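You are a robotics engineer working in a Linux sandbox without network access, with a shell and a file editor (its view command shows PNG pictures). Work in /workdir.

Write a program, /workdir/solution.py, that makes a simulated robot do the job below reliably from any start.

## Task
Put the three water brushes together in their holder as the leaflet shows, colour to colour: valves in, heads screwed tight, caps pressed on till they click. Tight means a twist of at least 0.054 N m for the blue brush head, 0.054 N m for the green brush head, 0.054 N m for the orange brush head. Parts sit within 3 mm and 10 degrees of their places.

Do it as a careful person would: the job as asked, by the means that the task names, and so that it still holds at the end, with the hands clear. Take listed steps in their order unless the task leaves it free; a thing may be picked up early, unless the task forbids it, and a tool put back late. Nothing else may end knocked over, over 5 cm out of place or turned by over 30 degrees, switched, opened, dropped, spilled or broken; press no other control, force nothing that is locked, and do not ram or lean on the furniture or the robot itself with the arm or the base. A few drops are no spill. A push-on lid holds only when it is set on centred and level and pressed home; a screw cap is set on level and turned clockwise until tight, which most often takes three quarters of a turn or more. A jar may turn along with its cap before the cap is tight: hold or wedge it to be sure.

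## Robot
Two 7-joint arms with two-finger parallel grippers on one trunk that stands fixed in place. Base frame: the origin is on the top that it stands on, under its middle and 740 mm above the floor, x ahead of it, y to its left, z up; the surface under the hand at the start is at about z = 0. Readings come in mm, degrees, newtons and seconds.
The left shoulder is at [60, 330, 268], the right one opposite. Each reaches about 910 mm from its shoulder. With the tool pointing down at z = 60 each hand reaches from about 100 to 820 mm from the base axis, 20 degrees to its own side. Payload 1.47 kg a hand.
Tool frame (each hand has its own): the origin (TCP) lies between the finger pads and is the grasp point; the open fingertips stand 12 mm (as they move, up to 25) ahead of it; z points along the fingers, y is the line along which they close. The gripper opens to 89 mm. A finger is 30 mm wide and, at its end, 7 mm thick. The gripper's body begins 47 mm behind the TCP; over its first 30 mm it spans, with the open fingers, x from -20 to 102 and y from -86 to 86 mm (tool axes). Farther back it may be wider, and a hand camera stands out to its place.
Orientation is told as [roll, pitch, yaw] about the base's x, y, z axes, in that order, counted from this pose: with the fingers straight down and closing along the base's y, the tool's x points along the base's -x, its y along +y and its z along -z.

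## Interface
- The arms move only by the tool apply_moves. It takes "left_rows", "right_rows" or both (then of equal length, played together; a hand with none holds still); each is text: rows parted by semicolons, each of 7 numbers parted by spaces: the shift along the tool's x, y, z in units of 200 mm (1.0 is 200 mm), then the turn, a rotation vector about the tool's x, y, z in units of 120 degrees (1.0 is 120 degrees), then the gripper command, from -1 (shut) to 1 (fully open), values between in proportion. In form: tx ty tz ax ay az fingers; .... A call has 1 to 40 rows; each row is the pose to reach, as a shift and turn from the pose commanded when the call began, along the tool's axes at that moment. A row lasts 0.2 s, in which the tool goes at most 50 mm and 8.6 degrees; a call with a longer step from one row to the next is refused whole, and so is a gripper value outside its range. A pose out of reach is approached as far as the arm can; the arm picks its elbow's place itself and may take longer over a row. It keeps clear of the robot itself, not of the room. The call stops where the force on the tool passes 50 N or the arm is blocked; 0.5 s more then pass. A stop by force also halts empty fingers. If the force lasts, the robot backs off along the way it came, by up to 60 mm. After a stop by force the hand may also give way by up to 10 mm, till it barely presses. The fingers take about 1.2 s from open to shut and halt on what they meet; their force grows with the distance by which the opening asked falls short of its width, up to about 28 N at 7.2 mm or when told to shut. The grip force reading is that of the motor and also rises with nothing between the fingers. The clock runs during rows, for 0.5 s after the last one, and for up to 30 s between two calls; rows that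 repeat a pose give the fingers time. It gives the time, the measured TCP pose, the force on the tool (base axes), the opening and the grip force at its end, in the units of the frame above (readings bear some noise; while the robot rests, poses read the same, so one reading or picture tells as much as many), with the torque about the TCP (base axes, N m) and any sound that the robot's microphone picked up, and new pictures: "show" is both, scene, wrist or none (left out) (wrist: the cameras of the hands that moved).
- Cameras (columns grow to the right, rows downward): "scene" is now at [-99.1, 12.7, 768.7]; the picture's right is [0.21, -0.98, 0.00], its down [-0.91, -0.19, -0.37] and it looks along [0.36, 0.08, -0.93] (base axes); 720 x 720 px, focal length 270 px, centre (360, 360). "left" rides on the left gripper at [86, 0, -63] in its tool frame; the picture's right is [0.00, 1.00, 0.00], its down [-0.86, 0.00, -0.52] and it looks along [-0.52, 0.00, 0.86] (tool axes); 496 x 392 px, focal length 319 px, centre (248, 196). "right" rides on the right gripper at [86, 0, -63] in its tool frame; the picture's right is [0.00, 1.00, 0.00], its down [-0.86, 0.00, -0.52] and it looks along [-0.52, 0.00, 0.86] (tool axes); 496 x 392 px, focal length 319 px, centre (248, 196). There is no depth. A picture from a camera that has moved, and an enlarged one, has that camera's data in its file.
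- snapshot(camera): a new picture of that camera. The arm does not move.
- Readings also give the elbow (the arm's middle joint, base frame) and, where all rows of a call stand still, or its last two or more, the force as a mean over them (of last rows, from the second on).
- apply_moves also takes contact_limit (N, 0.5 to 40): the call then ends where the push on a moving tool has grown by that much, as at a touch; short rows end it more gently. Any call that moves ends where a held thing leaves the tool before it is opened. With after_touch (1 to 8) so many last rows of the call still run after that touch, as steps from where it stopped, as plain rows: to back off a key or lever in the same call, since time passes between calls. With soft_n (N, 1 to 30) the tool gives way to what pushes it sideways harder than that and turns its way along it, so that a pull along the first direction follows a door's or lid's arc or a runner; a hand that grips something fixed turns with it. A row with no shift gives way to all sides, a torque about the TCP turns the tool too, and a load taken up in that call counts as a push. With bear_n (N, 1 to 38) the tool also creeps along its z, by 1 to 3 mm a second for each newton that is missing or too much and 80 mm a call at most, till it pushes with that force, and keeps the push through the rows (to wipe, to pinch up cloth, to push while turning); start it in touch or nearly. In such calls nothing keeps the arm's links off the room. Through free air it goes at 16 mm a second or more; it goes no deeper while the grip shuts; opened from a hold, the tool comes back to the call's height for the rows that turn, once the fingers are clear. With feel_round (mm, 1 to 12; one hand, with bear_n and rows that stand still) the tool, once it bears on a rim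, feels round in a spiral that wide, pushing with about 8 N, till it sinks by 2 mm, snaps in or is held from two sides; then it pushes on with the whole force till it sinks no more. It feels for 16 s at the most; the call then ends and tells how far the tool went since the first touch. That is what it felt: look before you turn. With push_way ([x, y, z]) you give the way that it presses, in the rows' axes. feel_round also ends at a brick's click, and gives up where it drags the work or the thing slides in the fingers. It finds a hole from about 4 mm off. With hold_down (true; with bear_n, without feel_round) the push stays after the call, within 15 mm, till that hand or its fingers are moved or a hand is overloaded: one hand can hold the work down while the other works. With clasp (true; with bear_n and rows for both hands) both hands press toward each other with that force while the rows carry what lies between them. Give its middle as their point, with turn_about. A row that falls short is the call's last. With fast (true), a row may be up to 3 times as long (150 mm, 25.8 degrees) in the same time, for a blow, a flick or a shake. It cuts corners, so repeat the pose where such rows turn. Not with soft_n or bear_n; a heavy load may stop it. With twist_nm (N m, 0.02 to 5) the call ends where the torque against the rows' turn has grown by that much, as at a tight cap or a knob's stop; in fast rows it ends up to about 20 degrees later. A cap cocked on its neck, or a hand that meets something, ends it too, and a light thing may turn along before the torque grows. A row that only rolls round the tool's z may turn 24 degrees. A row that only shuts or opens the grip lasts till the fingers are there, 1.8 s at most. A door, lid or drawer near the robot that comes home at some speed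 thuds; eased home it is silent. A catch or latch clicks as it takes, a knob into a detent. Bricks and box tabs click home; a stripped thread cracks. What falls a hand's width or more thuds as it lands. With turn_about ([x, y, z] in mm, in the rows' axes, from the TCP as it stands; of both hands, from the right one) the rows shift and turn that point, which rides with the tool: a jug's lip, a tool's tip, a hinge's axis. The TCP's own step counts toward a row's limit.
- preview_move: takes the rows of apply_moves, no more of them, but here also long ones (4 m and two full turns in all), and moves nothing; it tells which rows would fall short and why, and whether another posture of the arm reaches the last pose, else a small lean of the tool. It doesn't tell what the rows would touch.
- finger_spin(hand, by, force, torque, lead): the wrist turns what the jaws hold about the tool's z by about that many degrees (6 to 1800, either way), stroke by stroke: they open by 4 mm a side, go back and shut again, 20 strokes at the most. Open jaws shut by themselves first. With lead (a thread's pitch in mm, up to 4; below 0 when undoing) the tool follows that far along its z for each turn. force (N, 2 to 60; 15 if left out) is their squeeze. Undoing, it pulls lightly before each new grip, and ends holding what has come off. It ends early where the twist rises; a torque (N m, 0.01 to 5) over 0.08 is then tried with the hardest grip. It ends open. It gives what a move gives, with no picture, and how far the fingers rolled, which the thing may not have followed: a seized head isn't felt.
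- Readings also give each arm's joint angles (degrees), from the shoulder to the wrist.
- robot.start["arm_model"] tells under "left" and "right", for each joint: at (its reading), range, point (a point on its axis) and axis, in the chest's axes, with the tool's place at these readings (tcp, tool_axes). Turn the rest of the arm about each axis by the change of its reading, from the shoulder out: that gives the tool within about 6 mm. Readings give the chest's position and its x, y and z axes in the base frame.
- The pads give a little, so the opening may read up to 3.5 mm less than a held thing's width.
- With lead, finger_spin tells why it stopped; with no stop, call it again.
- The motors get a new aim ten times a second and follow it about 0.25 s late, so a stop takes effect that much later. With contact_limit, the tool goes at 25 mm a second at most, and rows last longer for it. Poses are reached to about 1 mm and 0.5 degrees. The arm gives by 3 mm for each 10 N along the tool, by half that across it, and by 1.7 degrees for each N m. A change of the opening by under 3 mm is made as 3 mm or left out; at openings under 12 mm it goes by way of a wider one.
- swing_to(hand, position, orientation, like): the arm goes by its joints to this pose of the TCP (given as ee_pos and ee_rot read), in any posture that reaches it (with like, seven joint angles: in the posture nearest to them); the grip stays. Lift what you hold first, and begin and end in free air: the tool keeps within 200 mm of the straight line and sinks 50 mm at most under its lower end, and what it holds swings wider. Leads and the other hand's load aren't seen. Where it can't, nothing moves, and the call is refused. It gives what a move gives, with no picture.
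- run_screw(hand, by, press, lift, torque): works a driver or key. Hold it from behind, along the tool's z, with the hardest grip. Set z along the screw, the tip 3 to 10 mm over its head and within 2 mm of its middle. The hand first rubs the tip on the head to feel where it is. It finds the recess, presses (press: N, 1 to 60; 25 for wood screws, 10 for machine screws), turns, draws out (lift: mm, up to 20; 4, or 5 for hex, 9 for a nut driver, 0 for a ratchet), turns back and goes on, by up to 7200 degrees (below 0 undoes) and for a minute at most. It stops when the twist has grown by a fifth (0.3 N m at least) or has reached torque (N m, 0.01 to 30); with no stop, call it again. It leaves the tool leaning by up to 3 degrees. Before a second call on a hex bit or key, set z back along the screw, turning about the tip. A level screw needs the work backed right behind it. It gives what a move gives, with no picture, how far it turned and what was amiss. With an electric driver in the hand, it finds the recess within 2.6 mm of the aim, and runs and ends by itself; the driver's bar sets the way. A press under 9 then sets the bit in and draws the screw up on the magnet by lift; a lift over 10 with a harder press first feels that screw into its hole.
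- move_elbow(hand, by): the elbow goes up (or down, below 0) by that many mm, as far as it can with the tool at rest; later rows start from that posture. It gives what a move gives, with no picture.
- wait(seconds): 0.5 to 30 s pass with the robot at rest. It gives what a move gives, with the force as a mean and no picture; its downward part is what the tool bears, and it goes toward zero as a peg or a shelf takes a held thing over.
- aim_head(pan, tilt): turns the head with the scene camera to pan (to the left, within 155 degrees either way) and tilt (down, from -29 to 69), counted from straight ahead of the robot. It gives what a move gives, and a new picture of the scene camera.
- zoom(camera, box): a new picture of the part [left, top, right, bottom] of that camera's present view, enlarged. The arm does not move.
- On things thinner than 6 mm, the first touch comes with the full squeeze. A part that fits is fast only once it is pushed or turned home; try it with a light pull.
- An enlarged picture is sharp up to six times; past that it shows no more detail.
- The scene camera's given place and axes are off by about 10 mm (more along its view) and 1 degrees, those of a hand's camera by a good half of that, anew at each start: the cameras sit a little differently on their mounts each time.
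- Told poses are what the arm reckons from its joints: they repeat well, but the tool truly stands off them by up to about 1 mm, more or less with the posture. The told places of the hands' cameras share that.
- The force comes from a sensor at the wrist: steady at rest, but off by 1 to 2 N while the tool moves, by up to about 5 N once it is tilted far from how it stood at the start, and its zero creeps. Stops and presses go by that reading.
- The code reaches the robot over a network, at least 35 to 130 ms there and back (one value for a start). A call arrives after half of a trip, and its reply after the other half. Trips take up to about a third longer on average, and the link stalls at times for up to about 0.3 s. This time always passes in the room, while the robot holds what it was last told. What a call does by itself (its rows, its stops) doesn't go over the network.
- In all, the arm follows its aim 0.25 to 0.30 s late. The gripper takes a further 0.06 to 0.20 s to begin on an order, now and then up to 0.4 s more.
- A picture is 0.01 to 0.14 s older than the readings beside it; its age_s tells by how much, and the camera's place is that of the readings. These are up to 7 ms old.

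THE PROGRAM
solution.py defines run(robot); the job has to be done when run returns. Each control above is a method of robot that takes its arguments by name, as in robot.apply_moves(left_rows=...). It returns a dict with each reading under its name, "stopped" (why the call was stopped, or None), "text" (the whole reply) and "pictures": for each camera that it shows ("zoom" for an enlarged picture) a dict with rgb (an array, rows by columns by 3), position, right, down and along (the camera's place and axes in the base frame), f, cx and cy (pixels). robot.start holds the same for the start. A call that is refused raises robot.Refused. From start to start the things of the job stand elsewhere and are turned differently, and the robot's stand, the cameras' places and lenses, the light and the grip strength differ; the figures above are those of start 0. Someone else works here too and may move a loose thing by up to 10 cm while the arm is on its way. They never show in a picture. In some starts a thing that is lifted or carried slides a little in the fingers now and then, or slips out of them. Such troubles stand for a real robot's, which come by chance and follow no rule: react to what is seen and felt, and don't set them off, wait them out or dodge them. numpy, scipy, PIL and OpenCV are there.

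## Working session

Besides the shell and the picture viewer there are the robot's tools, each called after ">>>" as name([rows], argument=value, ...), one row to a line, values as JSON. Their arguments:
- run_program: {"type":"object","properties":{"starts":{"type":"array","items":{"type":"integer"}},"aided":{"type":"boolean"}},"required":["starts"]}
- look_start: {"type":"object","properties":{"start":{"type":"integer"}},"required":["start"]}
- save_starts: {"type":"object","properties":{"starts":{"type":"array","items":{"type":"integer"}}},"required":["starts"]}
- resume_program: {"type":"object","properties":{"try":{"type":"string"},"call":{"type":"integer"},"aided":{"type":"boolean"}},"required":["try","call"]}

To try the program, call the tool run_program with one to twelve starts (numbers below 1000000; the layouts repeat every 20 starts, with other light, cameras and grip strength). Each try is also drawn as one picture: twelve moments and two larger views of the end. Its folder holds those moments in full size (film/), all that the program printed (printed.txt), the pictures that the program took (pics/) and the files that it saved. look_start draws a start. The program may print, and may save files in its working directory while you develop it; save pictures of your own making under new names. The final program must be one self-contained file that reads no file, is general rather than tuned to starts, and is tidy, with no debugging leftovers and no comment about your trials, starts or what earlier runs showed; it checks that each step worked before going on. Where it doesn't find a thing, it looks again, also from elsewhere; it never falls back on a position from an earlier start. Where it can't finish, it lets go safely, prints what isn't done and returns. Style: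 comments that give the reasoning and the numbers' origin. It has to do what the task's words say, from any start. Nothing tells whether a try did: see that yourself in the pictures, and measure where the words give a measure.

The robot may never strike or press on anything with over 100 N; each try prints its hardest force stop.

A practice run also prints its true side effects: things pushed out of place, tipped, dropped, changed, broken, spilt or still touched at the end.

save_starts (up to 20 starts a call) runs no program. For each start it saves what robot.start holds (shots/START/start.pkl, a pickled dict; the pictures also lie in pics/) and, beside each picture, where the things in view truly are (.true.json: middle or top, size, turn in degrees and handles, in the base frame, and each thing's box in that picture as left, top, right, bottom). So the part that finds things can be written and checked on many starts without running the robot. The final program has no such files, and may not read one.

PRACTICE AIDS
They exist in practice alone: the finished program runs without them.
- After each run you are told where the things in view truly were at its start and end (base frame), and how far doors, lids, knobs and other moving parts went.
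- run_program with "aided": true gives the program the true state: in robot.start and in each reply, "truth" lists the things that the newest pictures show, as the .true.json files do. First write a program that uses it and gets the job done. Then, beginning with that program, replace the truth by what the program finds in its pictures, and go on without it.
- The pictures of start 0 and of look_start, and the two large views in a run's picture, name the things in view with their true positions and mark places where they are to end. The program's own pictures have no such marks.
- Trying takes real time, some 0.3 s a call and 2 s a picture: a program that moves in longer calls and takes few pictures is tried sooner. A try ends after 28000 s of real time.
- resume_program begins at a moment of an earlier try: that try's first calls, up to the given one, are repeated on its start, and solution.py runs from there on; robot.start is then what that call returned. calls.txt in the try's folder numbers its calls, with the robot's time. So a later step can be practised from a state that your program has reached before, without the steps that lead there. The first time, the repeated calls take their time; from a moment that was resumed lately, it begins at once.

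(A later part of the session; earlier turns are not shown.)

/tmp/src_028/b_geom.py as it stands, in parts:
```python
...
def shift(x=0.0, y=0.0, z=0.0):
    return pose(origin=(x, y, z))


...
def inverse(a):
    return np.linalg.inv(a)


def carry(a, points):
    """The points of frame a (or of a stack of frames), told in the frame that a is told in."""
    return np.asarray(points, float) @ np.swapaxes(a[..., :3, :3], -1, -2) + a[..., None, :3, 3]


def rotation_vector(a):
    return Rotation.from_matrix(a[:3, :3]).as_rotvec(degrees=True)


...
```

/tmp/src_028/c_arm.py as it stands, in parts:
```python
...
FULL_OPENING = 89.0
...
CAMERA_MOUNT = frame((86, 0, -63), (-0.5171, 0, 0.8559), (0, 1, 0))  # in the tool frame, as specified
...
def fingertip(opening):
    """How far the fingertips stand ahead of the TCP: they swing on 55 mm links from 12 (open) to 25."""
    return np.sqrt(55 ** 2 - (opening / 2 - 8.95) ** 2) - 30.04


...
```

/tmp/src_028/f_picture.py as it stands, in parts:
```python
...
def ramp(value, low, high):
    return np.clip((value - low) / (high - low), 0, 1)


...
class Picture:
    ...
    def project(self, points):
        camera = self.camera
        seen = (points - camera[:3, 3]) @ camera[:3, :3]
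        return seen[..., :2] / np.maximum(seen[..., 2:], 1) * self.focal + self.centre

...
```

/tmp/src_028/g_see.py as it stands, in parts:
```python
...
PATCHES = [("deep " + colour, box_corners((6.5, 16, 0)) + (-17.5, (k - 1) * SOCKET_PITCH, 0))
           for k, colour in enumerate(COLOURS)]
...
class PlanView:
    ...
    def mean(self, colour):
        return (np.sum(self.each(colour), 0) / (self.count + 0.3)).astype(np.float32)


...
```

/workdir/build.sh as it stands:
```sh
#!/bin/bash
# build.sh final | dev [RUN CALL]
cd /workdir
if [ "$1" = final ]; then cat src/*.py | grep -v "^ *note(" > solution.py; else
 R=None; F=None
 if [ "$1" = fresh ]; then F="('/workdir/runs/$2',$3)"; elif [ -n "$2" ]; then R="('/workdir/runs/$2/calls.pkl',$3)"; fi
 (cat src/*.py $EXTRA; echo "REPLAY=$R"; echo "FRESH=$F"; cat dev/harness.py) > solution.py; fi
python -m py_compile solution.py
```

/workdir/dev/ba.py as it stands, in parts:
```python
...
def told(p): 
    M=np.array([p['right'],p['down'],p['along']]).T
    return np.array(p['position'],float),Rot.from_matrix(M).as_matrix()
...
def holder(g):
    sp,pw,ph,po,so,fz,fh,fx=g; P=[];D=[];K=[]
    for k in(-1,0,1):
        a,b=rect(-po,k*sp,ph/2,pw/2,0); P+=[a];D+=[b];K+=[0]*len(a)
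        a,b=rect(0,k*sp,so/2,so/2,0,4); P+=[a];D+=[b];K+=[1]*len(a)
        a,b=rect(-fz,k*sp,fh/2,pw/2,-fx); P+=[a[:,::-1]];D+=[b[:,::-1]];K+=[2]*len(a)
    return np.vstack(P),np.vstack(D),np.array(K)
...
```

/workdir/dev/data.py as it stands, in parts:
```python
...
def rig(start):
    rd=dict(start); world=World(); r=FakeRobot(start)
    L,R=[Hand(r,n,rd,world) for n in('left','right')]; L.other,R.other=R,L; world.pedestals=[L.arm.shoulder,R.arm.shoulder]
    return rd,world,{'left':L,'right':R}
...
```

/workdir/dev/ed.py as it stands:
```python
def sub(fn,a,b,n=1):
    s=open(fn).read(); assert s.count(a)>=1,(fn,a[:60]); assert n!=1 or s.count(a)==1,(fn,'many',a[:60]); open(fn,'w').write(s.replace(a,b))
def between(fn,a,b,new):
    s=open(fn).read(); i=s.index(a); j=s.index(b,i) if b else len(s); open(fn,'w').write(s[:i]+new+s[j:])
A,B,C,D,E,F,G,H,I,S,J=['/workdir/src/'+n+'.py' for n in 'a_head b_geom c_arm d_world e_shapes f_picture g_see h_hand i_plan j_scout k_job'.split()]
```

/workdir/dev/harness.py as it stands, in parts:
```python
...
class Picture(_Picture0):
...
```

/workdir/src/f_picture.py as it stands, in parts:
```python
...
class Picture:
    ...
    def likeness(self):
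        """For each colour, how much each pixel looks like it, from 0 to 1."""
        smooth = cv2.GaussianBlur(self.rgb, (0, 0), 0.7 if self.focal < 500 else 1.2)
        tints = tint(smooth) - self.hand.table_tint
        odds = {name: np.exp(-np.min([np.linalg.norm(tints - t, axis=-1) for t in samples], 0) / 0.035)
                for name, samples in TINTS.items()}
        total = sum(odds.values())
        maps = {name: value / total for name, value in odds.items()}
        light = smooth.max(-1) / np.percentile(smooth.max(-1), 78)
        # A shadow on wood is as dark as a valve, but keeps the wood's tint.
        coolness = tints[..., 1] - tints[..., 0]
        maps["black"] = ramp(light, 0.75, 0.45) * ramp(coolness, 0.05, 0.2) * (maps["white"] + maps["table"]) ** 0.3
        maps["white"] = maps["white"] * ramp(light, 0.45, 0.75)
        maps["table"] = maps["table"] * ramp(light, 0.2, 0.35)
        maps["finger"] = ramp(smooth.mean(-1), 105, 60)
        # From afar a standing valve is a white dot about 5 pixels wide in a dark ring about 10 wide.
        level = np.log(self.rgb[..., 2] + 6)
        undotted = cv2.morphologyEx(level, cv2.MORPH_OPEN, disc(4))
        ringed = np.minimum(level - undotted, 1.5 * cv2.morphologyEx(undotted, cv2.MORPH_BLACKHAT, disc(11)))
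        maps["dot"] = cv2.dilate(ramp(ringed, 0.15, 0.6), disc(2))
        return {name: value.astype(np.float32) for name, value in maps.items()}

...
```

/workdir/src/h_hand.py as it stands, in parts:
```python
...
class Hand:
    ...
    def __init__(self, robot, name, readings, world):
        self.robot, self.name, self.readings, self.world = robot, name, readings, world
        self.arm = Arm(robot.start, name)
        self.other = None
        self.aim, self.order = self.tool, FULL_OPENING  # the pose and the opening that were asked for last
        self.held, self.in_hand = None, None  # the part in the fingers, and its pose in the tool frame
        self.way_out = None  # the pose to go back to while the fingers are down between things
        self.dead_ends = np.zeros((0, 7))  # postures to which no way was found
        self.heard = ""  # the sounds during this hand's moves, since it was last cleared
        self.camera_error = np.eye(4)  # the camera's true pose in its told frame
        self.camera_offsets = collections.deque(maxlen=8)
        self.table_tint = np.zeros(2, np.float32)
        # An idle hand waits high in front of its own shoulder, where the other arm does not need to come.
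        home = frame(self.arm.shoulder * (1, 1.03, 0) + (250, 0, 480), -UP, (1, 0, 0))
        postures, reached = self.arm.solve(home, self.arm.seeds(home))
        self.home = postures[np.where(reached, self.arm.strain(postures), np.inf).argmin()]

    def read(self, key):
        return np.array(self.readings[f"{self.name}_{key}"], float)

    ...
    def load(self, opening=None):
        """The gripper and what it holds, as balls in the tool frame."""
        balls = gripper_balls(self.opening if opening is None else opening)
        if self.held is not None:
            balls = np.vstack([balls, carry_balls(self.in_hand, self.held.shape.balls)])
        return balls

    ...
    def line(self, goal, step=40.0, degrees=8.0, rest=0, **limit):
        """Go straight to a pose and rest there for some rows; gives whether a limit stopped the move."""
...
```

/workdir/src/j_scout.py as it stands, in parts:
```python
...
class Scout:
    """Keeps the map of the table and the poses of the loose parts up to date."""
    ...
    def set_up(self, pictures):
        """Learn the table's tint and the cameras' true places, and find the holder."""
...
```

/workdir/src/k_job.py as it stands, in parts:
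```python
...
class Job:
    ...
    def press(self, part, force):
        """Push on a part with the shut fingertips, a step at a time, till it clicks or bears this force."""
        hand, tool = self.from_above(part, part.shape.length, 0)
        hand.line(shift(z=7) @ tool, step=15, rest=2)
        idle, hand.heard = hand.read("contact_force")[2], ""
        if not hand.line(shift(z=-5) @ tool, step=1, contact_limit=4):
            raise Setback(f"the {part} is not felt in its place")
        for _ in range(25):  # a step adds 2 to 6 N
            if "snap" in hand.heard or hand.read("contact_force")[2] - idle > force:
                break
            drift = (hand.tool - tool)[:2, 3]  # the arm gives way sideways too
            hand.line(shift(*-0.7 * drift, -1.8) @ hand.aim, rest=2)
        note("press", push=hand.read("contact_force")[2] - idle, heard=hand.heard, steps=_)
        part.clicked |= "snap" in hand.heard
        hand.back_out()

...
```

```bash
cd /workdir; export OMP_NUM_THREADS=1; sed -n 1,48p runs/031_start7343/log.txt | cut -c1-150 | grep -E 'snapshot|REFUSED|\*'; grep -E '^\* (look|stack|in hand) ' runs/031_start7343/log.txt | cut -c1-170 | head -24; cat > dev/t48.py <<'E'
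exec(open('/workdir/dev/st.py').read())
import sys
for d in sorted(glob.glob('/workdir/runs/'+sys.argv[1])):
    cal={}
    with open(d+'/cases.pkl','rb') as f:
        for k in range(40):
            try: c=pickle.load(f)
            except Exception: break
            for g in c['fits']:
                for p in g['pics']: cal[p['hand']]=p['err']
    print(d[-11:],{h:np.r_[e[:3,3],rotation_vector(e)].round(1).tolist() for h,e in cal.items()})
E
python dev/t48.py '031_*'; python dev/t48.py '028_*'
```

```text
  #4 snapshot left
  #8 snapshot left
  #12 snapshot left
  #15 snapshot left
  #19 snapshot right
  #22 snapshot right
  #25 snapshot right
  #28 snapshot right
  #37 swing_to REFUSED it found no way there; nothing moved
  #39 swing_to REFUSED it found no way there; nothing moved
  #41 swing_to REFUSED it found no way there; nothing moved
* look orange cap support=[0.3, 0.28] moved=[-0.04, 5.14, -0.3] turned=[-0.27, -0.13, 0.0]
* look orange cap support=[0.85, 0.66] moved=[-0.1, 1.07, 0.44] turned=[0.24, -0.25, 0.0]
* stack orange cap by=left support=0.73 moved=[1.12, 0.0, 1.11] turned=[-0.21, 0.11, 0.53]
* stack orange cap by=left support=0.83 moved=[0.32, 0.24, -0.09] turned=[0.03, -0.03, 0.09]
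* stack orange cap by=right support=0.71 moved=[2.24, -0.15, -4.48] turned=[0.01, -0.67, 3.85]
* in hand orange cap n=2 support=0.62 moved=[3.98, -0.08, 1.93] turned=[0.56, -2.75, -0.01]
* stack orange cap by=left support=0.82 moved=[0.11, -0.05, -0.1] turned=[-0.0, -0.01, 0.13]
* stack orange cap by=right support=0.75 moved=[2.65, 0.41, -4.89] turned=[0.05, -0.65, 1.63]
* in hand orange cap n=2 support=0.5 moved=[0.35, -0.02, -0.66] turned=[0.1, -0.72, -0.02]
* look green cap support=[0.78, 0.5] moved=[1.48, -1.07, 1.07] turned=[-4.51, -7.13, -0.0]
* stack green cap by=left support=0.61 moved=[1.01, 0.02, 1.55] turned=[0.01, 0.0, 0.34]
* stack green cap by=left support=0.72 moved=[0.09, 0.03, -0.24] turned=[0.01, -0.0, -0.02]
* stack green cap by=right support=0.62 moved=[1.21, 0.45, -4.52] turned=[0.36, 0.29, -0.98]
* in hand green cap n=2 support=0.65 moved=[1.14, -1.15, 0.28] turned=[-1.11, -2.48, 0.01]
* stack green cap by=left support=0.7 moved=[-0.0, -0.03, -0.09] turned=[0.0, -0.0, 0.0]
* stack green cap by=right support=0.58 moved=[1.59, 0.6, -4.6] turned=[0.33, 0.35, 1.5]
* in hand green cap n=2 support=0.58 moved=[0.11, -0.23, 0.01] turned=[-0.44, -0.33, 0.0]
* look blue cap support=[0.82, 0.65] moved=[1.43, 0.82, 2.8] turned=[0.23, 0.08, -0.0]
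* stack blue cap by=left support=0.65 moved=[1.01, 0.53, 0.75] turned=[0.2, 0.88, 2.28]
* stack blue cap by=left support=0.64 moved=[0.19, -0.19, -0.03] turned=[-0.04, -0.03, 0.03]
* stack blue cap by=right support=0.77 moved=[-0.83, 3.51, -2.8] turned=[0.37, 0.04, -4.87]
* in hand blue cap n=2 support=0.62 moved=[2.47, 0.54, -0.52] turned=[0.82, -4.22, 0.11]
* stack blue cap by=left support=0.55 moved=[0.11, -0.2, -0.02] turned=[-0.03, -0.03, 0.01]
* stack blue cap by=right support=0.75 moved=[-1.19, 4.11, -2.82] turned=[0.16, -0.05, -3.85]
1_start7343 {'right': [-7.9, -2.0, 31.8, 0.5, 0.0, -0.2], 'left': [1.9, -1.3, -4.8, -0.5, 0.0, 0.1]}
028_start41 {'left': [4.1, -0.9, 2.1, 0.2, -0.6, -0.0], 'right': [-4.1, 0.6, -5.2, 0.2, 0.2, 0.0]}
028_start42 {'left': [5.6, -3.0, 4.9, 0.5, 0.0, -0.5], 'right': [-4.3, 0.1, -7.6, 0.4, 0.1, 0.2]}
028_start55 {'right': [-0.7, 1.9, 2.5, 0.6, 0.1, -0.4], 'left': [-0.4, -0.8, 3.5, -0.4, 0.0, 0.1]}
028_start56 {'left': [0.5, 1.1, 7.4, 0.2, 0.5, 0.1], 'right': [0.9, 3.7, -6.5, 0.1, 0.3, -0.7]}
028_start57 {'left': [0.9, 2.6, -3.1, -0.3, 0.5, 0.4], 'right': [0.6, -1.1, 0.6, -0.2, -0.3, -0.0]}
028_start59 {'left': [-0.4, -0.1, 12.5, -0.2, -0.2, 0.9], 'right': [2.8, -0.7, -8.6, 0.1, 0.5, 0.0]}
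028_start60 {'left': [1.6, -3.9, -2.2, 0.2, 0.1, 0.4], 'right': [-4.9, -0.8, 5.3, 0.5, -0.2, 0.0]}
028_start70 {'left': [3.5, -0.7, 2.9, -0.3, 0.4, -0.1], 'right': [-1.4, 2.0, -2.3, 0.5, -0.2, -0.3]}
```

```bash
cd /workdir; export OMP_NUM_THREADS=1; cat > dev/t49.py <<'E'
# redo the calibration of a run's first pictures, and draw the fingers' edges and the patches with it
exec(open('/workdir/dev/st.py').read())
import sys
def first_pictures(run):
    f=open(f'/workdir/runs/{run}/calls.pkl','rb'); st=pickle.load(f)[2]
    for p in st['pictures'].values(): p['rgb']=cv2.imdecode(p['rgb'],1)
    rd,world,H=rig(st); pics=[]; truth={}
    while True:
        c=pickle.load(f)
        if c[0]=='zoom' or len(pics)==8: break
        if isinstance(c[2],dict):
            rd.update({k:v for k,v in c[2].items() if k!='pictures'})
            for t in c[2].get('truth') or []: truth[t['name']]=t
        if c[0]=='snapshot':
            p=dict(list(c[2]['pictures'].values())[0]); p['rgb']=cv2.imdecode(p['rgb'],1); pics.append(Picture(p,H[c[1]['camera']]))
    return world,H,pics,truth
show=lambda e: np.r_[e[:3,3],rotation_vector(e)].round(1).tolist()
if __name__=='__main__':
    world,H,pics,truth=first_pictures(sys.argv[1]); cal0=calibrate
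    def calibrate(hand,*a,**k):
        r=cal0(hand,*a,**k); print(hand.name,show(hand.camera_error)); return r
    Scout(world,list(H.values())).set_up(pics); print(world.holder[:3,3])
    ims=[]
    for p in pics[2:]:
        im=cv2.resize(p.rgb.astype(np.uint8),None,fx=1,fy=1); y,tip=p.opening/2,fingertip(p.opening); tool=p.told@inverse(CAMERA_MOUNT)
        edges = [((10, y, tip - 0.56), (-10, y, tip - 0.56), 12), ((-14.8, y, tip - 6), (-14.8, y, tip - 22), 12),((16.1, y + 6.46, tip - 17), (16.1, y + 6.46, tip - 5), 12),((15.1, y + 6, tip - 1.19), (15.1, y + 3, tip - 1.19), 3)]
        for a,b,n in edges:
            for s in(-1,1):
                for u in p.project(carry(tool,np.linspace(a,b,n)*(1,s,1))): cv2.circle(im,tuple(int(round(v)) for v in u),1,(0,255,0),-1)
        for _,c in PATCHES:
            for u in p.project(carry(world.holder,c)): cv2.circle(im,tuple(int(round(v)) for v in u),1,(255,0,255),-1)
        ims.append(im)
    cv2.imwrite('/workdir/pics/m.png',np.vstack([np.hstack(ims[:3]),np.hstack(ims[3:6])])[...,::-1])
E
python dev/t49.py 031_start7343
```

```text
left [1.6, -1.0, -4.9, -0.3, 0.2, 0.0]
right [-7.2, -2.4, 31.9, 0.2, -0.3, -0.1]
left [1.9, -1.3, -4.8, -0.5, 0.0, 0.0]
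right [-7.9, -2.1, 31.8, 0.5, 0.1, -0.2]
[364.13 139.88  39.31]
```

View /workdir/pics/m.png

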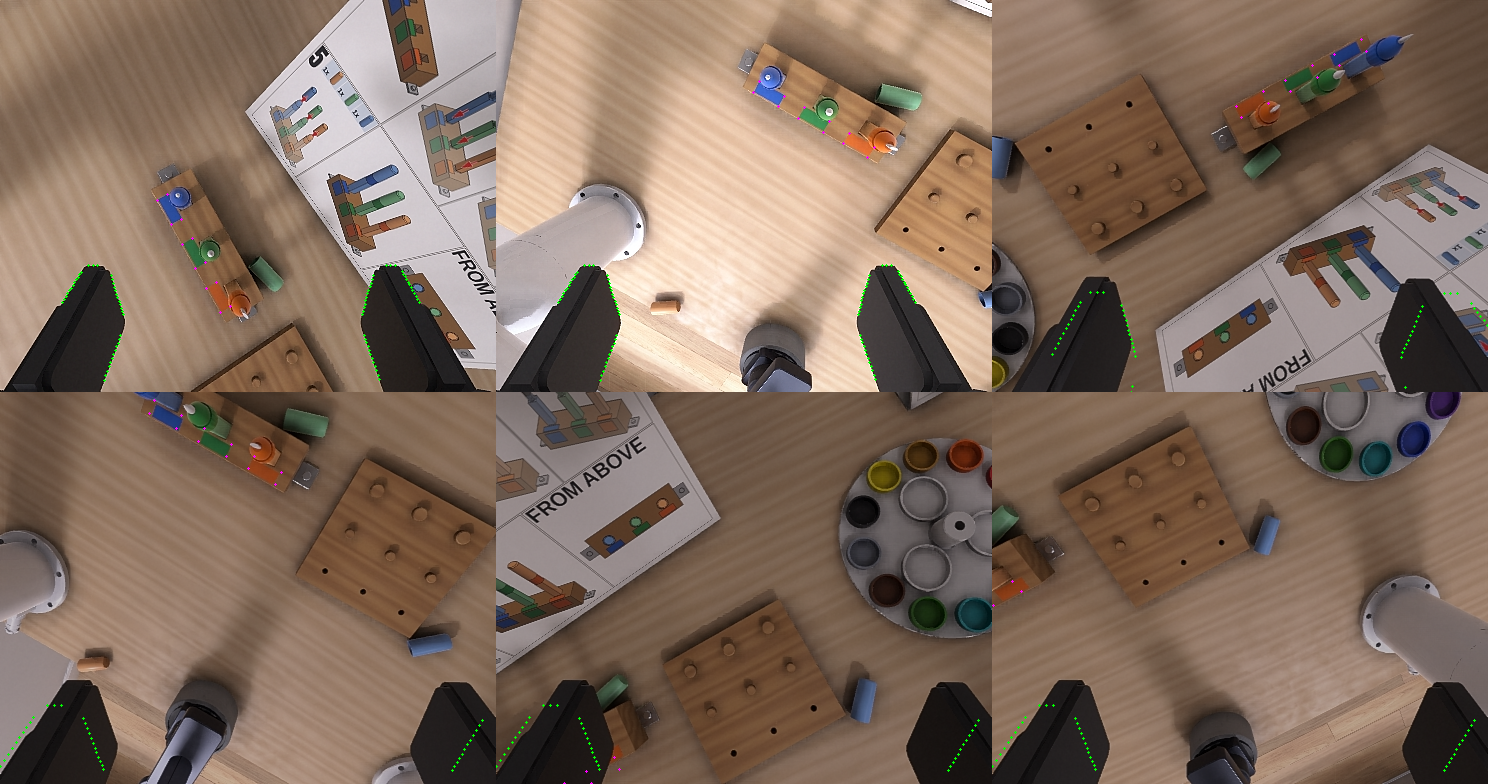

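```bash
cd /workdir; export OMP_NUM_THREADS=1; cat > dev/t50.py <<'E'
import glob,cv2,numpy as np,os
rows=[]
for d in sorted(glob.glob('runs/02[4-9]_*')):
    for h in('left','right'):
        fs=sorted(f for f in glob.glob(f'{d}/pics/*_{h}.png') if not os.path.basename(f).startswith('000'))[:4]
        if len(fs)<4: continue
        im=cv2.GaussianBlur(np.mean([cv2.imread(f) for f in fs],0).astype(np.float32),(0,0),.7); g=im.mean(-1)
        fing=g[350:380,55:85]; fing2=g[350:380,410:440]
        bg=np.r_[g[230:262,60:130].ravel(),g[300:360,135:160].ravel(),g[230:262,370:440].ravel(),g[300:360,335:355].ravel()]
        p78=np.percentile(g,78)
        rows.append((np.percentile(bg,20),np.percentile(np.r_[fing,fing2],90),p78,d[-9:],h))
rows.sort(); 
for r in rows[:6]+rows[-4:]: print(np.round(r[:3]),np.round([r[0]/r[2],r[1]/r[2]],2),r[3:])
A=np.array([r[:3] for r in rows]); print(len(A),'bg/p78',np.percentile(A[:,0]/A[:,2],[0,5,50]).round(2),'finger/p78',np.percentile(A[:,1]/A[:,2],[50,95,100]).round(2),'finger',np.percentile(A[:,1],[0,50,95,100]).round())
E
python dev/t50.py; python - <<'E'
import glob,pickle
print(sorted({round(pickle.load(open(f,'rb'))[k],1) for f in glob.glob('/workdir/shots/*/start.pkl') for k in('left_grip_width','right_grip_width')}))
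E
```

```text
[ 96.  28. 104.] [0.92 0.27] ('start7343', 'right')
[101.  38. 134.] [0.76 0.29] ('4_start20', 'right')
[105.  36. 123.] [0.86 0.3 ] ('8_start60', 'right')
[108.  37. 125.] [0.86 0.3 ] ('7_start43', 'right')
[108.  37. 125.] [0.87 0.3 ] ('6_start43', 'right')
[109.  42. 132.] [0.83 0.32] ('5_start37', 'right')
[170.  59. 184.] [0.92 0.32] ('5_start38', 'left')
[175.  59. 183.] [0.96 0.32] ('8_start59', 'left')
[185.  68. 212.] [0.88 0.32] ('6_start36', 'left')
[186.  68. 212.] [0.88 0.32] ('5_start36', 'left')
82 bg/p78 [0.64 0.8  0.89] finger/p78 [0.3  0.34 0.97] finger [ 28.  49.  62. 166.]
[88.7, 88.8, 88.9]
```

```bash
cd /workdir; export OMP_NUM_THREADS=1; python - <<'E'
exec(open('dev/ed.py').read())
sub(F,'''maps["finger"] = ramp(smooth.mean(-1), 105, 60)''','''maps["finger"] = ramp(light, 0.6, 0.35)''')
sub(H,'''        self.aim, self.order = self.tool, FULL_OPENING  # the pose and the opening that were asked for last
''','''        # The pose and the opening that were asked for last.
        self.aim, self.order = self.tool, min(round(self.opening), FULL_OPENING)
''')
sub(J,'''        hand.line(shift(z=7) @ tool, step=15, rest=2)
        idle, hand.heard = hand.read("contact_force")[2], ""
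''','''        hand.heard = ""
        hand.line(shift(z=7) @ tool, step=15, rest=2)
        idle = hand.read("contact_force")[2]
''')
E
cat > dev/t51.py <<'E'
# calibration with the present source against the recorded one
exec(open('/workdir/dev/t49.py').read().split("if __name__")[0])
worst=np.zeros(6)
for d in sorted(glob.glob('/workdir/runs/'+sys.argv[1])):
    cal={}
    with open(d+'/cases.pkl','rb') as f:
        for k in range(40):
            c=pickle.load(f)
            for g in c['fits']:
                for p in g['pics']: cal[p['hand']]=p['err']
    world,H,pics,truth=first_pictures(os.path.basename(d)); Scout(world,list(H.values())).set_up(pics)
    diff=np.abs([np.subtract(show(H[h].camera_error),show(cal[h])) for h in H]).max(0); worst=np.maximum(worst,diff)
    if diff[:3].max()>0.35: print(d[-11:],diff,flush=True)
print('worst',worst)
E
time timeout 570 python dev/t51.py '02[468]_*'
```

```text
worst [0.  0.1 0.  0.  0.  0.1]
real	4m12.896s
user	4m8.384s
sys	0m5.864s
```

```bash
cd /workdir; ./build.sh fresh 029_start7343 9
```

```text
(no output)
```

>>> resume_program(try="029_start7343", call=711, aided=true)

```text
start 7343: the program ran to its end; ended at 1752 s after 295 calls; force stops 0; side effects: none; picture: runs/032_start7343/film.png
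truly, at the start (base frame, mm): blue brush barrel middle [246.0, 353.0, 8.0], turned -105.0 degrees; flow valve middle [125.0, -71.0, 9.0], turned 113.0 degrees; green brush barrel middle [446.0, 338.0, 8.0], turned -101.0 degrees; flow valve middle [441.0, -99.0, 9.0], turned 78.0 degrees; orange brush barrel middle [285.0, 279.0, 8.0], turned -119.0 degrees; flow valve middle [177.0, 71.0, 9.0], turned -27.0 degrees; blue brush head middle [217.0, -36.0, 8.0], turned 18.0 degrees; blue brush cap middle [265.0, -194.0, 10.0], turned 47.0 degrees; green brush head middle [198.0, 4.0, 8.0], turned -60.0 degrees; green brush cap middle [410.0, 68.0, 10.0], turned 15.0 degrees; orange brush head middle [449.0, 20.0, 8.0], turned -177.0 degrees; orange brush cap middle [294.0, 235.0, 10.0], turned 35.0 degrees; water brush leaflet middle [610.0, 68.0, 133.0], turned -84.0 degrees; peg board middle [335.0, -86.0, 11.0], turned -89.0 degrees; palette disc middle [385.0, -378.0, 18.0], turned -90.0 degrees
truly, at the end (base frame, mm): blue brush barrel middle [365.0, 198.0, 56.0], turned 179.0 degrees; green brush barrel middle [365.0, 140.0, 56.0], turned 180.0 degrees; orange brush barrel middle [365.0, 82.0, 56.0], turned -90.0 degrees; blue brush head middle [365.0, 198.0, 120.0], turned -52.0 degrees; blue brush cap middle [365.0, 198.0, 133.0], turned -13.0 degrees; green brush head middle [365.0, 140.0, 120.0], turned 102.0 degrees; green brush cap middle [365.0, 140.0, 133.0], turned -29.0 degrees; orange brush head middle [365.0, 82.0, 120.0], turned 109.0 degrees; orange brush cap middle [365.0, 82.0, 133.0], turned -45.0 degrees
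Setback: there is no clear way for the arm
All three brushes are put together.
cpu 116 MB 392
```

```bash
cd /workdir; ./build.sh dev; rm -rf /tmp/src_033; cp -r src /tmp/src_033; dev/s.sh '032_*'
```

```text
== 032_start7343
+ob +gb +bb +vo +vg +vb +oh +gh +bh [75 NOWAY r[4, 34]mount] [75 !there is no clear way for the arm] [75 aside orange cap] [94 NOWAY l[88, 41]close_picture] +oc +gc +bc [295 All threees are put together.] [295 cpu 116 MB 392]
```

>>> run_program(starts=[211,232,253,274,295,316,337,358,379,400,423,447], aided=true)

```text
start 211: the program ran to its end; ended at 1637 s after 918 calls; force stops 0; side effects: none; picture: runs/033_start211/film.png
truly, at the start (base frame, mm): blue brush barrel middle [256.0, 244.0, 8.0], turned -84.0 degrees; flow valve middle [431.0, 178.0, 9.0], turned -109.0 degrees; green brush barrel middle [325.0, 409.0, 8.0], turned -103.0 degrees; flow valve middle [459.0, -9.0, 9.0], turned -139.0 degrees; orange brush barrel middle [412.0, 329.0, 8.0], turned -68.0 degrees; flow valve middle [293.0, 185.0, 9.0], turned 158.0 degrees; blue brush head middle [311.0, -198.0, 8.0], turned -36.0 degrees; blue brush cap middle [413.0, 81.0, 10.0], turned 161.0 degrees; green brush head middle [422.0, -207.0, 8.0], turned -59.0 degrees; green brush cap middle [236.0, -37.0, 24.0], turned 147.0 degrees; orange brush head middle [484.0, 72.0, 8.0], turned 16.0 degrees; orange brush cap middle [355.0, -212.0, 10.0], turned -105.0 degrees; water brush leaflet middle [629.0, 178.0, 133.0], turned -89.0 degrees; peg board middle [270.0, 20.0, 11.0], turned -74.0 degrees; palette disc middle [385.0, -378.0, 18.0], turned -90.0 degrees
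truly, at the end (base frame, mm): blue brush barrel middle [365.0, 198.0, 56.0], turned -180.0 degrees; flow valve middle [365.0, 83.0, 104.0], turned 146.0 degrees; green brush barrel middle [365.0, 140.0, 56.0], turned -180.0 degrees; orange brush barrel middle [365.0, 83.0, 56.0], turned -1.0 degrees; flow valve middle [365.0, 199.0, 104.0], turned -89.0 degrees; blue brush head middle [365.0, 198.0, 120.0], turned -30.0 degrees; blue brush cap middle [365.0, 198.0, 133.0], turned -126.0 degrees; green brush head middle [365.0, 140.0, 120.0], turned 95.0 degrees; green brush cap middle [365.0, 140.0, 133.0], turned 93.0 degrees; orange brush head middle [366.0, 83.0, 120.0], turned -149.0 degrees; orange brush cap middle [366.0, 83.0, 133.0], turned -122.0 degrees
All three brushes are put together.
cpu 256 MB 393

start 232: the program ran to its end; ended at 1645 s after 955 calls; force stops 0; side effects: none; picture: runs/033_start232/film.png
truly, at the start (base frame, mm): blue brush barrel middle [309.0, 395.0, 8.0], turned -100.0 degrees; flow valve middle [381.0, 246.0, 9.0], turned 10.0 degrees; green brush barrel middle [319.0, 481.0, 8.0], turned -56.0 degrees; flow valve middle [315.0, -175.0, 9.0], turned 90.0 degrees; orange brush barrel middle [202.0, 353.0, 8.0], turned -89.0 degrees; flow valve middle [366.0, 189.0, 9.0], turned 45.0 degrees; blue brush head middle [133.0, -124.0, 8.0], turned -146.0 degrees; blue brush cap middle [419.0, -21.0, 10.0], turned -88.0 degrees; green brush head middle [296.0, 291.0, 9.0], turned 81.0 degrees; green brush cap middle [391.0, 101.0, 10.0], turned -29.0 degrees; orange brush head middle [445.0, 145.0, 8.0], turned -175.0 degrees; orange brush cap middle [101.0, -59.0, 10.0], turned 113.0 degrees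; water brush leaflet middle [578.0, 232.0, 133.0], turned -91.0 degrees; peg board middle [227.0, -49.0, 11.0], turned -108.0 degrees; palette disc middle [335.0, -328.0, 18.0], turned -90.0 degrees
truly, at the end (base frame, mm): blue brush barrel middle [315.0, 248.0, 56.0], turned 179.0 degrees; flow valve middle [315.0, 189.0, 104.0], turned -93.0 degrees; green brush barrel middle [315.0, 190.0, 56.0], turned 90.0 degrees; orange brush barrel middle [315.0, 132.0, 56.0], turned 0.0 degrees; flow valve middle [315.0, 132.0, 104.0], turned -32.0 degrees; blue brush head middle [315.0, 248.0, 120.0], turned -47.0 degrees; blue brush cap middle [315.0, 248.0, 133.0], turned -73.0 degrees; green brush head middle [315.0, 190.0, 120.0], turned -66.0 degrees; green brush cap middle [315.0, 190.0, 133.0], turned -68.0 degrees; orange brush head middle [315.0, 132.0, 120.0], turned -115.0 degrees; orange brush cap middle [315.0, 132.0, 133.0], turned 164.0 degrees
All three brushes are put together.
cpu 287 MB 392

start 253: the program ran to its end; ended at 1954 s after 1056 calls; force stops 0; side effects: none; picture: runs/033_start253/film.png
truly, at the start (base frame, mm): blue brush barrel middle [310.0, 343.0, 8.0], turned -99.0 degrees; flow valve middle [267.0, 207.0, 9.0], turned -110.0 degrees; green brush barrel middle [352.0, 415.0, 8.0], turned -99.0 degrees; flow valve middle [452.0, 211.0, 9.0], turned -68.0 degrees; orange brush barrel middle [412.0, 285.0, 8.0], turned -100.0 degrees; flow valve middle [267.0, -192.0, 9.0], turned 58.0 degrees; blue brush head middle [238.0, 89.0, 8.0], turned 35.0 degrees; blue brush cap middle [208.0, 43.0, 10.0], turned -60.0 degrees; green brush head middle [472.0, 108.0, 8.0], turned 69.0 degrees;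 green brush cap middle [420.0, 85.0, 10.0], turned 98.0 degrees; orange brush head middle [319.0, 110.0, 8.0], turned 23.0 degrees; orange brush cap middle [207.0, 157.0, 10.0], turned 4.0 degrees; water brush leaflet middle [618.0, 125.0, 133.0], turned -91.0 degrees; peg board middle [345.0, -75.0, 11.0], turned -90.0 degrees
truly, at the end (base frame, mm): blue brush barrel middle [365.0, 198.0, 56.0], turned 180.0 degrees; green brush barrel middle [365.0, 140.0, 56.0], turned -180.0 degrees; orange brush barrel middle [365.0, 82.0, 56.0], turned -2.0 degrees; blue brush head middle [365.0, 198.0, 120.0], turned -50.0 degrees; blue brush cap middle [365.0, 198.0, 133.0], turned -28.0 degrees; green brush head middle [365.0, 140.0, 120.0], turned -7.0 degrees; green brush cap middle [366.0, 140.0, 133.0], turned 39.0 degrees; orange brush head middle [365.0, 82.0, 120.0], turned 172.0 degrees; orange brush cap middle [365.0, 82.0, 133.0], turned -129.0 degrees
Setback: the green cap is not where it was
Setback: the green cap cannot be set in as it is held
All three brushes are put together.
cpu 356 MB 391

start 274: the program ran to its end; ended at 1806 s after 1030 calls; force stops 0; side effects: none; picture: runs/033_start274/film.png
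truly, at the start (base frame, mm): blue brush barrel middle [190.0, 350.0, 8.0], turned -103.0 degrees; flow valve middle [86.0, 154.0, 9.0], turned -57.0 degrees; green brush barrel middle [295.0, 419.0, 8.0], turned -86.0 degrees; flow valve middle [319.0, 58.0, 9.0], turned -140.0 degrees; orange brush barrel middle [175.0, 299.0, 8.0], turned -97.0 degrees; flow valve middle [319.0, 158.0, 9.0], turned 15.0 degrees; blue brush head middle [112.0, -177.0, 8.0], turned -131.0 degrees; blue brush cap middle [397.0, 24.0, 10.0], turned 22.0 degrees; green brush head middle [147.0, 150.0, 8.0], turned -177.0 degrees; green brush cap middle [151.0, 41.0, 10.0], turned 85.0 degrees; orange brush head middle [201.0, -215.0, 8.0], turned -109.0 degrees; orange brush cap middle [158.0, 198.0, 10.0], turned 15.0 degrees; water brush leaflet middle [531.0, 189.0, 133.0], turned -90.0 degrees; peg board middle [245.0, -75.0, 11.0], turned -90.0 degrees
truly, at the end (base frame, mm): blue brush barrel middle [265.0, 198.0, 56.0], turned 180.0 degrees; flow valve middle [265.0, 197.0, 104.0], turned -68.0 degrees; green brush barrel middle [265.0, 140.0, 56.0], turned 90.0 degrees; flow valve middle [265.0, 82.0, 104.0], turned -127.0 degrees; orange brush barrel middle [265.0, 82.0, 56.0], turned -2.0 degrees; flow valve middle [265.0, 140.0, 104.0], turned -81.0 degrees; blue brush head middle [265.0, 198.0, 120.0], turned -92.0 degrees; blue brush cap middle [265.0, 198.0, 133.0], turned -44.0 degrees; green brush head middle [265.0, 140.0, 120.0], turned -110.0 degrees; green brush cap middle [265.0, 140.0, 133.0], turned -30.0 degrees; orange brush head middle [265.0, 82.0, 120.0], turned -147.0 degrees; orange brush cap middle [265.0, 82.0, 133.0], turned -68.0 degrees
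Setback: the orange barrel is not seen well in the fingers
All three brushes are put together.
cpu 394 MB 392

start 295: the program ran to its end; ended at 1962 s after 1100 calls; force stops 0; side effects: none; picture: runs/033_start295/film.png
truly, at the start (base frame, mm): blue brush barrel middle [239.0, 255.0, 8.0], turned -93.0 degrees; flow valve middle [433.0, -164.0, 9.0], turned -73.0 degrees; green brush barrel middle [273.0, 417.0, 8.0], turned -64.0 degrees; flow valve middle [360.0, -65.0, 9.0], turned 60.0 degrees; orange brush barrel middle [273.0, 329.0, 8.0], turned -116.0 degrees; flow valve middle [436.0, 85.0, 9.0], turned -12.0 degrees; blue brush head middle [412.0, 183.0, 8.0], turned -168.0 degrees; blue brush cap middle [455.0, 164.0, 10.0], turned -172.0 degrees; green brush head middle [197.0, -47.0, 22.0], turned 143.0 degrees; green brush cap middle [322.0, 132.0, 10.0], turned -15.0 degrees; orange brush head middle [221.0, 186.0, 8.0], turned -140.0 degrees; orange brush cap middle [113.0, -104.0, 10.0], turned -148.0 degrees; water brush leaflet middle [609.0, 186.0, 133.0], turned -90.0 degrees; peg board middle [229.0, -47.0, 11.0], turned -114.0 degrees
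truly, at the end (base frame, mm): blue brush barrel middle [365.0, 198.0, 56.0], turned 180.0 degrees; green brush barrel middle [365.0, 140.0, 56.0], turned 179.0 degrees; orange brush barrel middle [365.0, 82.0, 56.0], turned -90.0 degrees; blue brush head middle [365.0, 198.0, 120.0], turned -30.0 degrees; blue brush cap middle [365.0, 198.0, 133.0], turned -21.0 degrees; green brush head middle [365.0, 140.0, 120.0], turned 89.0 degrees; green brush cap middle [365.0, 140.0, 133.0], turned 178.0 degrees; orange brush head middle [366.0, 81.0, 120.0], turned 172.0 degrees; orange brush cap middle [366.0, 81.0, 133.0], turned -148.0 degrees
Setback: the orange cap is not where it was
All three brushes are put together.
cpu 372 MB 492

start 316: the program ran to its end; ended at 1846 s after 1038 calls; force stops 0; side effects: none; picture: runs/033_start316/film.png
truly, at the start (base frame, mm): blue brush barrel middle [262.0, 394.0, 8.0], turned -98.0 degrees; flow valve middle [339.0, 274.0, 9.0], turned 82.0 degrees; green brush barrel middle [137.0, 463.0, 8.0], turned -107.0 degrees; flow valve middle [359.0, 87.0, 9.0], turned 0.0 degrees; orange brush barrel middle [243.0, 348.0, 8.0], turned -86.0 degrees; blue brush head middle [207.0, 147.0, 8.0], turned -175.0 degrees; blue brush cap middle [234.0, 297.0, 10.0], turned 158.0 degrees; green brush head middle [206.0, 202.0, 8.0], turned 138.0 degrees; green brush cap middle [205.0, -62.0, 24.0], turned 100.0 degrees; orange brush head middle [143.0, -139.0, 8.0], turned -136.0 degrees; orange brush cap middle [293.0, 303.0, 10.0], turned -159.0 degrees; water brush leaflet middle [506.0, 209.0, 133.0], turned -86.0 degrees; peg board middle [181.0, -34.0, 11.0], turned -91.0 degrees
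truly, at the end (base frame, mm): blue brush barrel middle [265.0, 248.0, 56.0], turned -180.0 degrees; green brush barrel middle [265.0, 190.0, 56.0], turned 178.0 degrees; orange brush barrel middle [265.0, 132.0, 56.0], turned 0.0 degrees; blue brush head middle [265.0, 248.0, 120.0], turned -30.0 degrees; blue brush cap middle [265.0, 248.0, 133.0], turned -47.0 degrees; green brush head middle [265.0, 190.0, 120.0], turned 108.0 degrees; green brush cap middle [265.0, 190.0, 133.0], turned -43.0 degrees; orange brush head middle [265.0, 132.0, 120.0], turned 173.0 degrees; orange brush cap middle [265.0, 132.0, 133.0], turned -149.0 degrees
Setback: the green cap is not where it was
All three brushes are put together.
cpu 346 MB 392

start 337: the program ran to its end; ended at 2063 s after 1136 calls; force stops 0; side effects: none; picture: runs/033_start337/film.png
truly, at the start (base frame, mm): blue brush barrel middle [351.0, 346.0, 8.0], turned -81.0 degrees; flow valve middle [326.0, 238.0, 9.0], turned 10.0 degrees; green brush barrel middle [404.0, 443.0, 8.0], turned -73.0 degrees; flow valve middle [229.0, 78.0, 9.0], turned 43.0 degrees; orange brush barrel middle [322.0, 283.0, 8.0], turned -76.0 degrees; flow valve middle [177.0, 61.0, 9.0], turned 90.0 degrees; blue brush head middle [278.0, 62.0, 8.0], turned 6.0 degrees; blue brush cap middle [262.0, 200.0, 10.0], turned -53.0 degrees; green brush head middle [432.0, 251.0, 8.0], turned 36.0 degrees; green brush cap middle [437.0, 171.0, 10.0], turned 120.0 degrees; orange brush head middle [236.0, -177.0, 8.0], turned -153.0 degrees; orange brush cap middle [308.0, 164.0, 10.0], turned 107.0 degrees; water brush leaflet middle [582.0, 82.0, 133.0], turned -88.0 degrees; peg board middle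 [315.0, -85.0, 11.0], turned -86.0 degrees
truly, at the end (base frame, mm): blue brush barrel middle [365.0, 198.0, 56.0], turned -180.0 degrees; green brush barrel middle [365.0, 140.0, 56.0], turned -180.0 degrees; orange brush barrel middle [365.0, 82.0, 56.0], turned 0.0 degrees; blue brush head middle [365.0, 198.0, 120.0], turned -30.0 degrees; blue brush cap middle [365.0, 198.0, 133.0], turned 113.0 degrees; green brush head middle [365.0, 140.0, 120.0], turned 106.0 degrees; green brush cap middle [365.0, 140.0, 133.0], turned -130.0 degrees; orange brush head middle [365.0, 82.0, 120.0], turned 150.0 degrees; orange brush cap middle [365.0, 82.0, 133.0], turned -71.0 degrees
Setback: the fingers did not shut on the green cap as they should
Setback: the orange cap has slipped out of the fingers
All three brushes are put together.
cpu 462 MB 392

start 358: the program ran to its end; ended at 1501 s after 865 calls; force stops 0; side effects: none; picture: runs/033_start358/film.png
truly, at the start (base frame, mm): blue brush barrel middle [268.0, 252.0, 8.0], turned -86.0 degrees; flow valve middle [370.0, -220.0, 9.0], turned -129.0 degrees; green brush barrel middle [435.0, 350.0, 8.0], turned -52.0 degrees; flow valve middle [232.0, -65.0, 9.0], turned -113.0 degrees; orange brush barrel middle [439.0, 213.0, 8.0], turned -67.0 degrees; flow valve middle [330.0, -215.0, 9.0], turned 120.0 degrees; blue brush head middle [482.0, 55.0, 8.0], turned 15.0 degrees; blue brush cap middle [474.0, -108.0, 10.0], turned -143.0 degrees; green brush head middle [463.0, 192.0, 8.0], turned -24.0 degrees; green brush cap middle [217.0, -168.0, 10.0], turned -164.0 degrees; orange brush head middle [222.0, 180.0, 8.0], turned -162.0 degrees; orange brush cap middle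 [238.0, -118.0, 10.0], turned -7.0 degrees; water brush leaflet middle [635.0, 102.0, 133.0], turned -93.0 degrees; peg board middle [345.0, -75.0, 11.0], turned -90.0 degrees; palette disc middle [385.0, -378.0, 18.0], turned -90.0 degrees
truly, at the end (base frame, mm): blue brush barrel middle [365.0, 198.0, 56.0], turned -180.0 degrees; green brush barrel middle [365.0, 140.0, 56.0], turned 178.0 degrees; orange brush barrel middle [365.0, 82.0, 56.0], turned -90.0 degrees; blue brush head middle [365.0, 198.0, 120.0], turned -66.0 degrees; blue brush cap middle [365.0, 198.0, 133.0], turned 113.0 degrees; green brush head middle [365.0, 140.0, 120.0], turned 131.0 degrees; green brush cap middle [365.0, 140.0, 133.0], turned -80.0 degrees; orange brush head middle [365.0, 82.0, 120.0], turned -149.0 degrees; orange brush cap middle [365.0, 82.0, 133.0], turned 172.0 degrees
All three brushes are put together.
cpu 237 MB 392

start 379: the program ran to its end; ended at 1605 s after 925 calls; force stops 0; side effects: none; picture: runs/033_start379/film.png
truly, at the start (base frame, mm): blue brush barrel middle [435.0, 327.0, 8.0], turned -124.0 degrees; flow valve middle [316.0, 229.0, 9.0], turned 95.0 degrees; green brush barrel middle [352.0, 439.0, 8.0], turned -76.0 degrees; flow valve middle [217.0, 193.0, 9.0], turned 159.0 degrees; orange brush barrel middle [410.0, 289.0, 8.0], turned -119.0 degrees; flow valve middle [260.0, 91.0, 9.0], turned 177.0 degrees; blue brush head middle [471.0, -12.0, 8.0], turned 64.0 degrees; blue brush cap middle [486.0, 78.0, 10.0], turned -150.0 degrees; green brush head middle [210.0, -43.0, 8.0], turned -71.0 degrees; green brush cap middle [246.0, -177.0, 10.0], turned 21.0 degrees; orange brush head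 middle [328.0, -213.0, 8.0], turned 75.0 degrees; orange brush cap middle [483.0, 273.0, 10.0], turned -86.0 degrees; peg board middle [335.0, -79.0, 11.0], turned -89.0 degrees; water brush leaflet middle [632.0, 123.0, 133.0], turned -93.0 degrees; palette disc middle [385.0, -378.0, 18.0], turned -90.0 degrees
truly, at the end (base frame, mm): blue brush barrel middle [365.0, 198.0, 56.0], turned -180.0 degrees; green brush barrel middle [365.0, 140.0, 56.0], turned 178.0 degrees; orange brush barrel middle [365.0, 82.0, 56.0], turned -90.0 degrees; blue brush head middle [365.0, 198.0, 120.0], turned -13.0 degrees; blue brush cap middle [365.0, 198.0, 133.0], turned 150.0 degrees; green brush head middle [365.0, 140.0, 120.0], turned 108.0 degrees; green brush cap middle [365.0, 140.0, 133.0], turned -29.0 degrees; orange brush head middle [365.0, 82.0, 120.0], turned -150.0 degrees; orange brush cap middle [365.0, 82.0, 133.0], turned 140.0 degrees
Setback: the blue cap has slipped out of the fingers
All three brushes are put together.
cpu 345 MB 392

start 400: the program ran to its end; ended at 1924 s after 1065 calls; force stops 0; side effects: none; picture: runs/033_start400/film.png
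truly, at the start (base frame, mm): blue brush barrel middle [120.0, 201.0, 8.0], turned -74.0 degrees; green brush barrel middle [263.0, 361.0, 8.0], turned -78.0 degrees; flow valve middle [326.0, 46.0, 9.0], turned -53.0 degrees; orange brush barrel middle [311.0, 247.0, 8.0], turned -76.0 degrees; flow valve middle [61.0, -76.0, 9.0], turned -156.0 degrees; blue brush head middle [143.0, -76.0, 8.0], turned -44.0 degrees; blue brush cap middle [212.0, 137.0, 10.0], turned 36.0 degrees; green brush head middle [187.0, -188.0, 22.0], turned -111.0 degrees; green brush cap middle [167.0, 4.0, 10.0], turned -167.0 degrees; orange brush head middle [382.0, -213.0, 8.0], turned -158.0 degrees; orange brush cap middle [161.0, 123.0, 10.0], turned -146.0 degrees; water brush leaflet middle [498.0, 149.0, 133.0], turned -83.0 degrees; peg board middle [245.0, -122.0, 11.0], turned -91.0 degrees
truly, at the end (base frame, mm): blue brush barrel middle [265.0, 148.0, 56.0], turned -90.0 degrees; flow valve middle [264.0, 90.0, 104.0], turned 119.0 degrees; green brush barrel middle [265.0, 90.0, 56.0], turned 177.0 degrees; flow valve middle [265.0, 33.0, 104.0], turned -17.0 degrees; orange brush barrel middle [265.0, 32.0, 56.0], turned -180.0 degrees; flow valve middle [264.0, 148.0, 104.0], turned -168.0 degrees; blue brush head middle [265.0, 148.0, 120.0], turned -11.0 degrees; blue brush cap middle [265.0, 148.0, 133.0], turned -27.0 degrees; green brush head middle [265.0, 90.0, 120.0], turned 7.0 degrees; green brush cap middle [265.0, 90.0, 133.0], turned -129.0 degrees; orange brush head middle [266.0, 33.0, 120.0], turned -130.0 degrees; orange brush cap middle [266.0, 33.0, 133.0], turned -148.0 degrees
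All three brushes are put together.
cpu 434 MB 392

start 423: the program ran to its end; ended at 1467 s after 865 calls; force stops 0; side effects: none; picture: runs/033_start423/film.png
truly, at the start (base frame, mm): blue brush barrel middle [246.0, 353.0, 8.0], turned -105.0 degrees; flow valve middle [125.0, -71.0, 9.0], turned 113.0 degrees; green brush barrel middle [446.0, 338.0, 8.0], turned -101.0 degrees; flow valve middle [441.0, -99.0, 9.0], turned 78.0 degrees; orange brush barrel middle [285.0, 279.0, 8.0], turned -119.0 degrees; flow valve middle [177.0, 71.0, 9.0], turned -27.0 degrees; blue brush head middle [217.0, -36.0, 8.0], turned 18.0 degrees; blue brush cap middle [265.0, -194.0, 10.0], turned 47.0 degrees; green brush head middle [198.0, 4.0, 8.0], turned -60.0 degrees; green brush cap middle [410.0, 68.0, 10.0], turned 15.0 degrees; orange brush head middle [449.0, 20.0, 8.0], turned -177.0 degrees; orange brush cap middle [294.0, 235.0, 10.0], turned 35.0 degrees; water brush leaflet middle [610.0, 68.0, 133.0], turned -84.0 degrees; peg board middle [335.0, -86.0, 11.0], turned -89.0 degrees; palette disc middle [385.0, -378.0, 18.0], turned -90.0 degrees
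truly, at the end (base frame, mm): blue brush barrel middle [365.0, 198.0, 56.0], turned 180.0 degrees; flow valve middle [365.0, 198.0, 104.0], turned 122.0 degrees; green brush barrel middle [365.0, 140.0, 56.0], turned -180.0 degrees; orange brush barrel middle [365.0, 82.0, 56.0], turned -92.0 degrees; flow valve middle [365.0, 140.0, 104.0], turned 20.0 degrees; blue brush head middle [365.0, 198.0, 120.0], turned -53.0 degrees; blue brush cap middle [365.0, 198.0, 133.0], turned -16.0 degrees; green brush head middle [365.0, 140.0, 120.0], turned 110.0 degrees; green brush cap middle [365.0, 140.0, 133.0], turned -27.0 degrees; orange brush head middle [365.0, 82.0, 120.0], turned 127.0 degrees; orange brush cap middle [365.0, 82.0, 133.0], turned -76.0 degrees
All three brushes are put together.
cpu 246 MB 391

start 447: the program ran to its end; ended at 1640 s after 940 calls; force stops 0; side effects: none; picture: runs/033_start447/film.png
truly, at the start (base frame, mm): blue brush barrel middle [185.0, 212.0, 8.0], turned -98.0 degrees; flow valve middle [315.0, -13.0, 15.0], turned -28.0 degrees; green brush barrel middle [160.0, 276.0, 8.0], turned -66.0 degrees; flow valve middle [234.0, 13.0, 9.0], turned -57.0 degrees; orange brush barrel middle [393.0, 250.0, 8.0], turned -91.0 degrees; flow valve middle [455.0, 0.0, 9.0], turned 30.0 degrees; blue brush head middle [289.0, -253.0, 8.0], turned -148.0 degrees; blue brush cap middle [256.0, -42.0, 24.0], turned -24.0 degrees; green brush head middle [414.0, 130.0, 8.0], turned -169.0 degrees; green brush cap middle [236.0, -284.0, 10.0], turned -110.0 degrees; orange brush head middle [435.0, -77.0, 8.0], turned 52.0 degrees; orange brush cap middle [373.0, 195.0, 10.0], turned -83.0 degrees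; peg board middle [293.0, -122.0, 11.0], turned -93.0 degrees; water brush leaflet middle [587.0, 164.0, 133.0], turned -92.0 degrees; palette disc middle [335.0, -428.0, 18.0], turned -90.0 degrees
truly, at the end (base frame, mm): blue brush barrel middle [315.0, 148.0, 56.0], turned 180.0 degrees; flow valve middle [315.0, 148.0, 104.0], turned 29.0 degrees; green brush barrel middle [315.0, 90.0, 56.0], turned 180.0 degrees; flow valve middle [316.0, 91.0, 104.0], turned 161.0 degrees; orange brush barrel middle [315.0, 32.0, 56.0], turned -2.0 degrees; flow valve middle [315.0, 32.0, 104.0], turned 157.0 degrees; blue brush head middle [315.0, 148.0, 120.0], turned -50.0 degrees; blue brush cap middle [315.0, 148.0, 133.0], turned -48.0 degrees; green brush head middle [315.0, 90.0, 120.0], turned -51.0 degrees; green brush cap middle [315.0, 90.0, 133.0], turned -103.0 degrees; orange brush head middle [315.0, 32.0, 120.0], turned -132.0 degrees; orange brush cap middle [315.0, 32.0, 133.0], turned 52.0 degrees
All three brushes are put together.
cpu 293 MB 392
```

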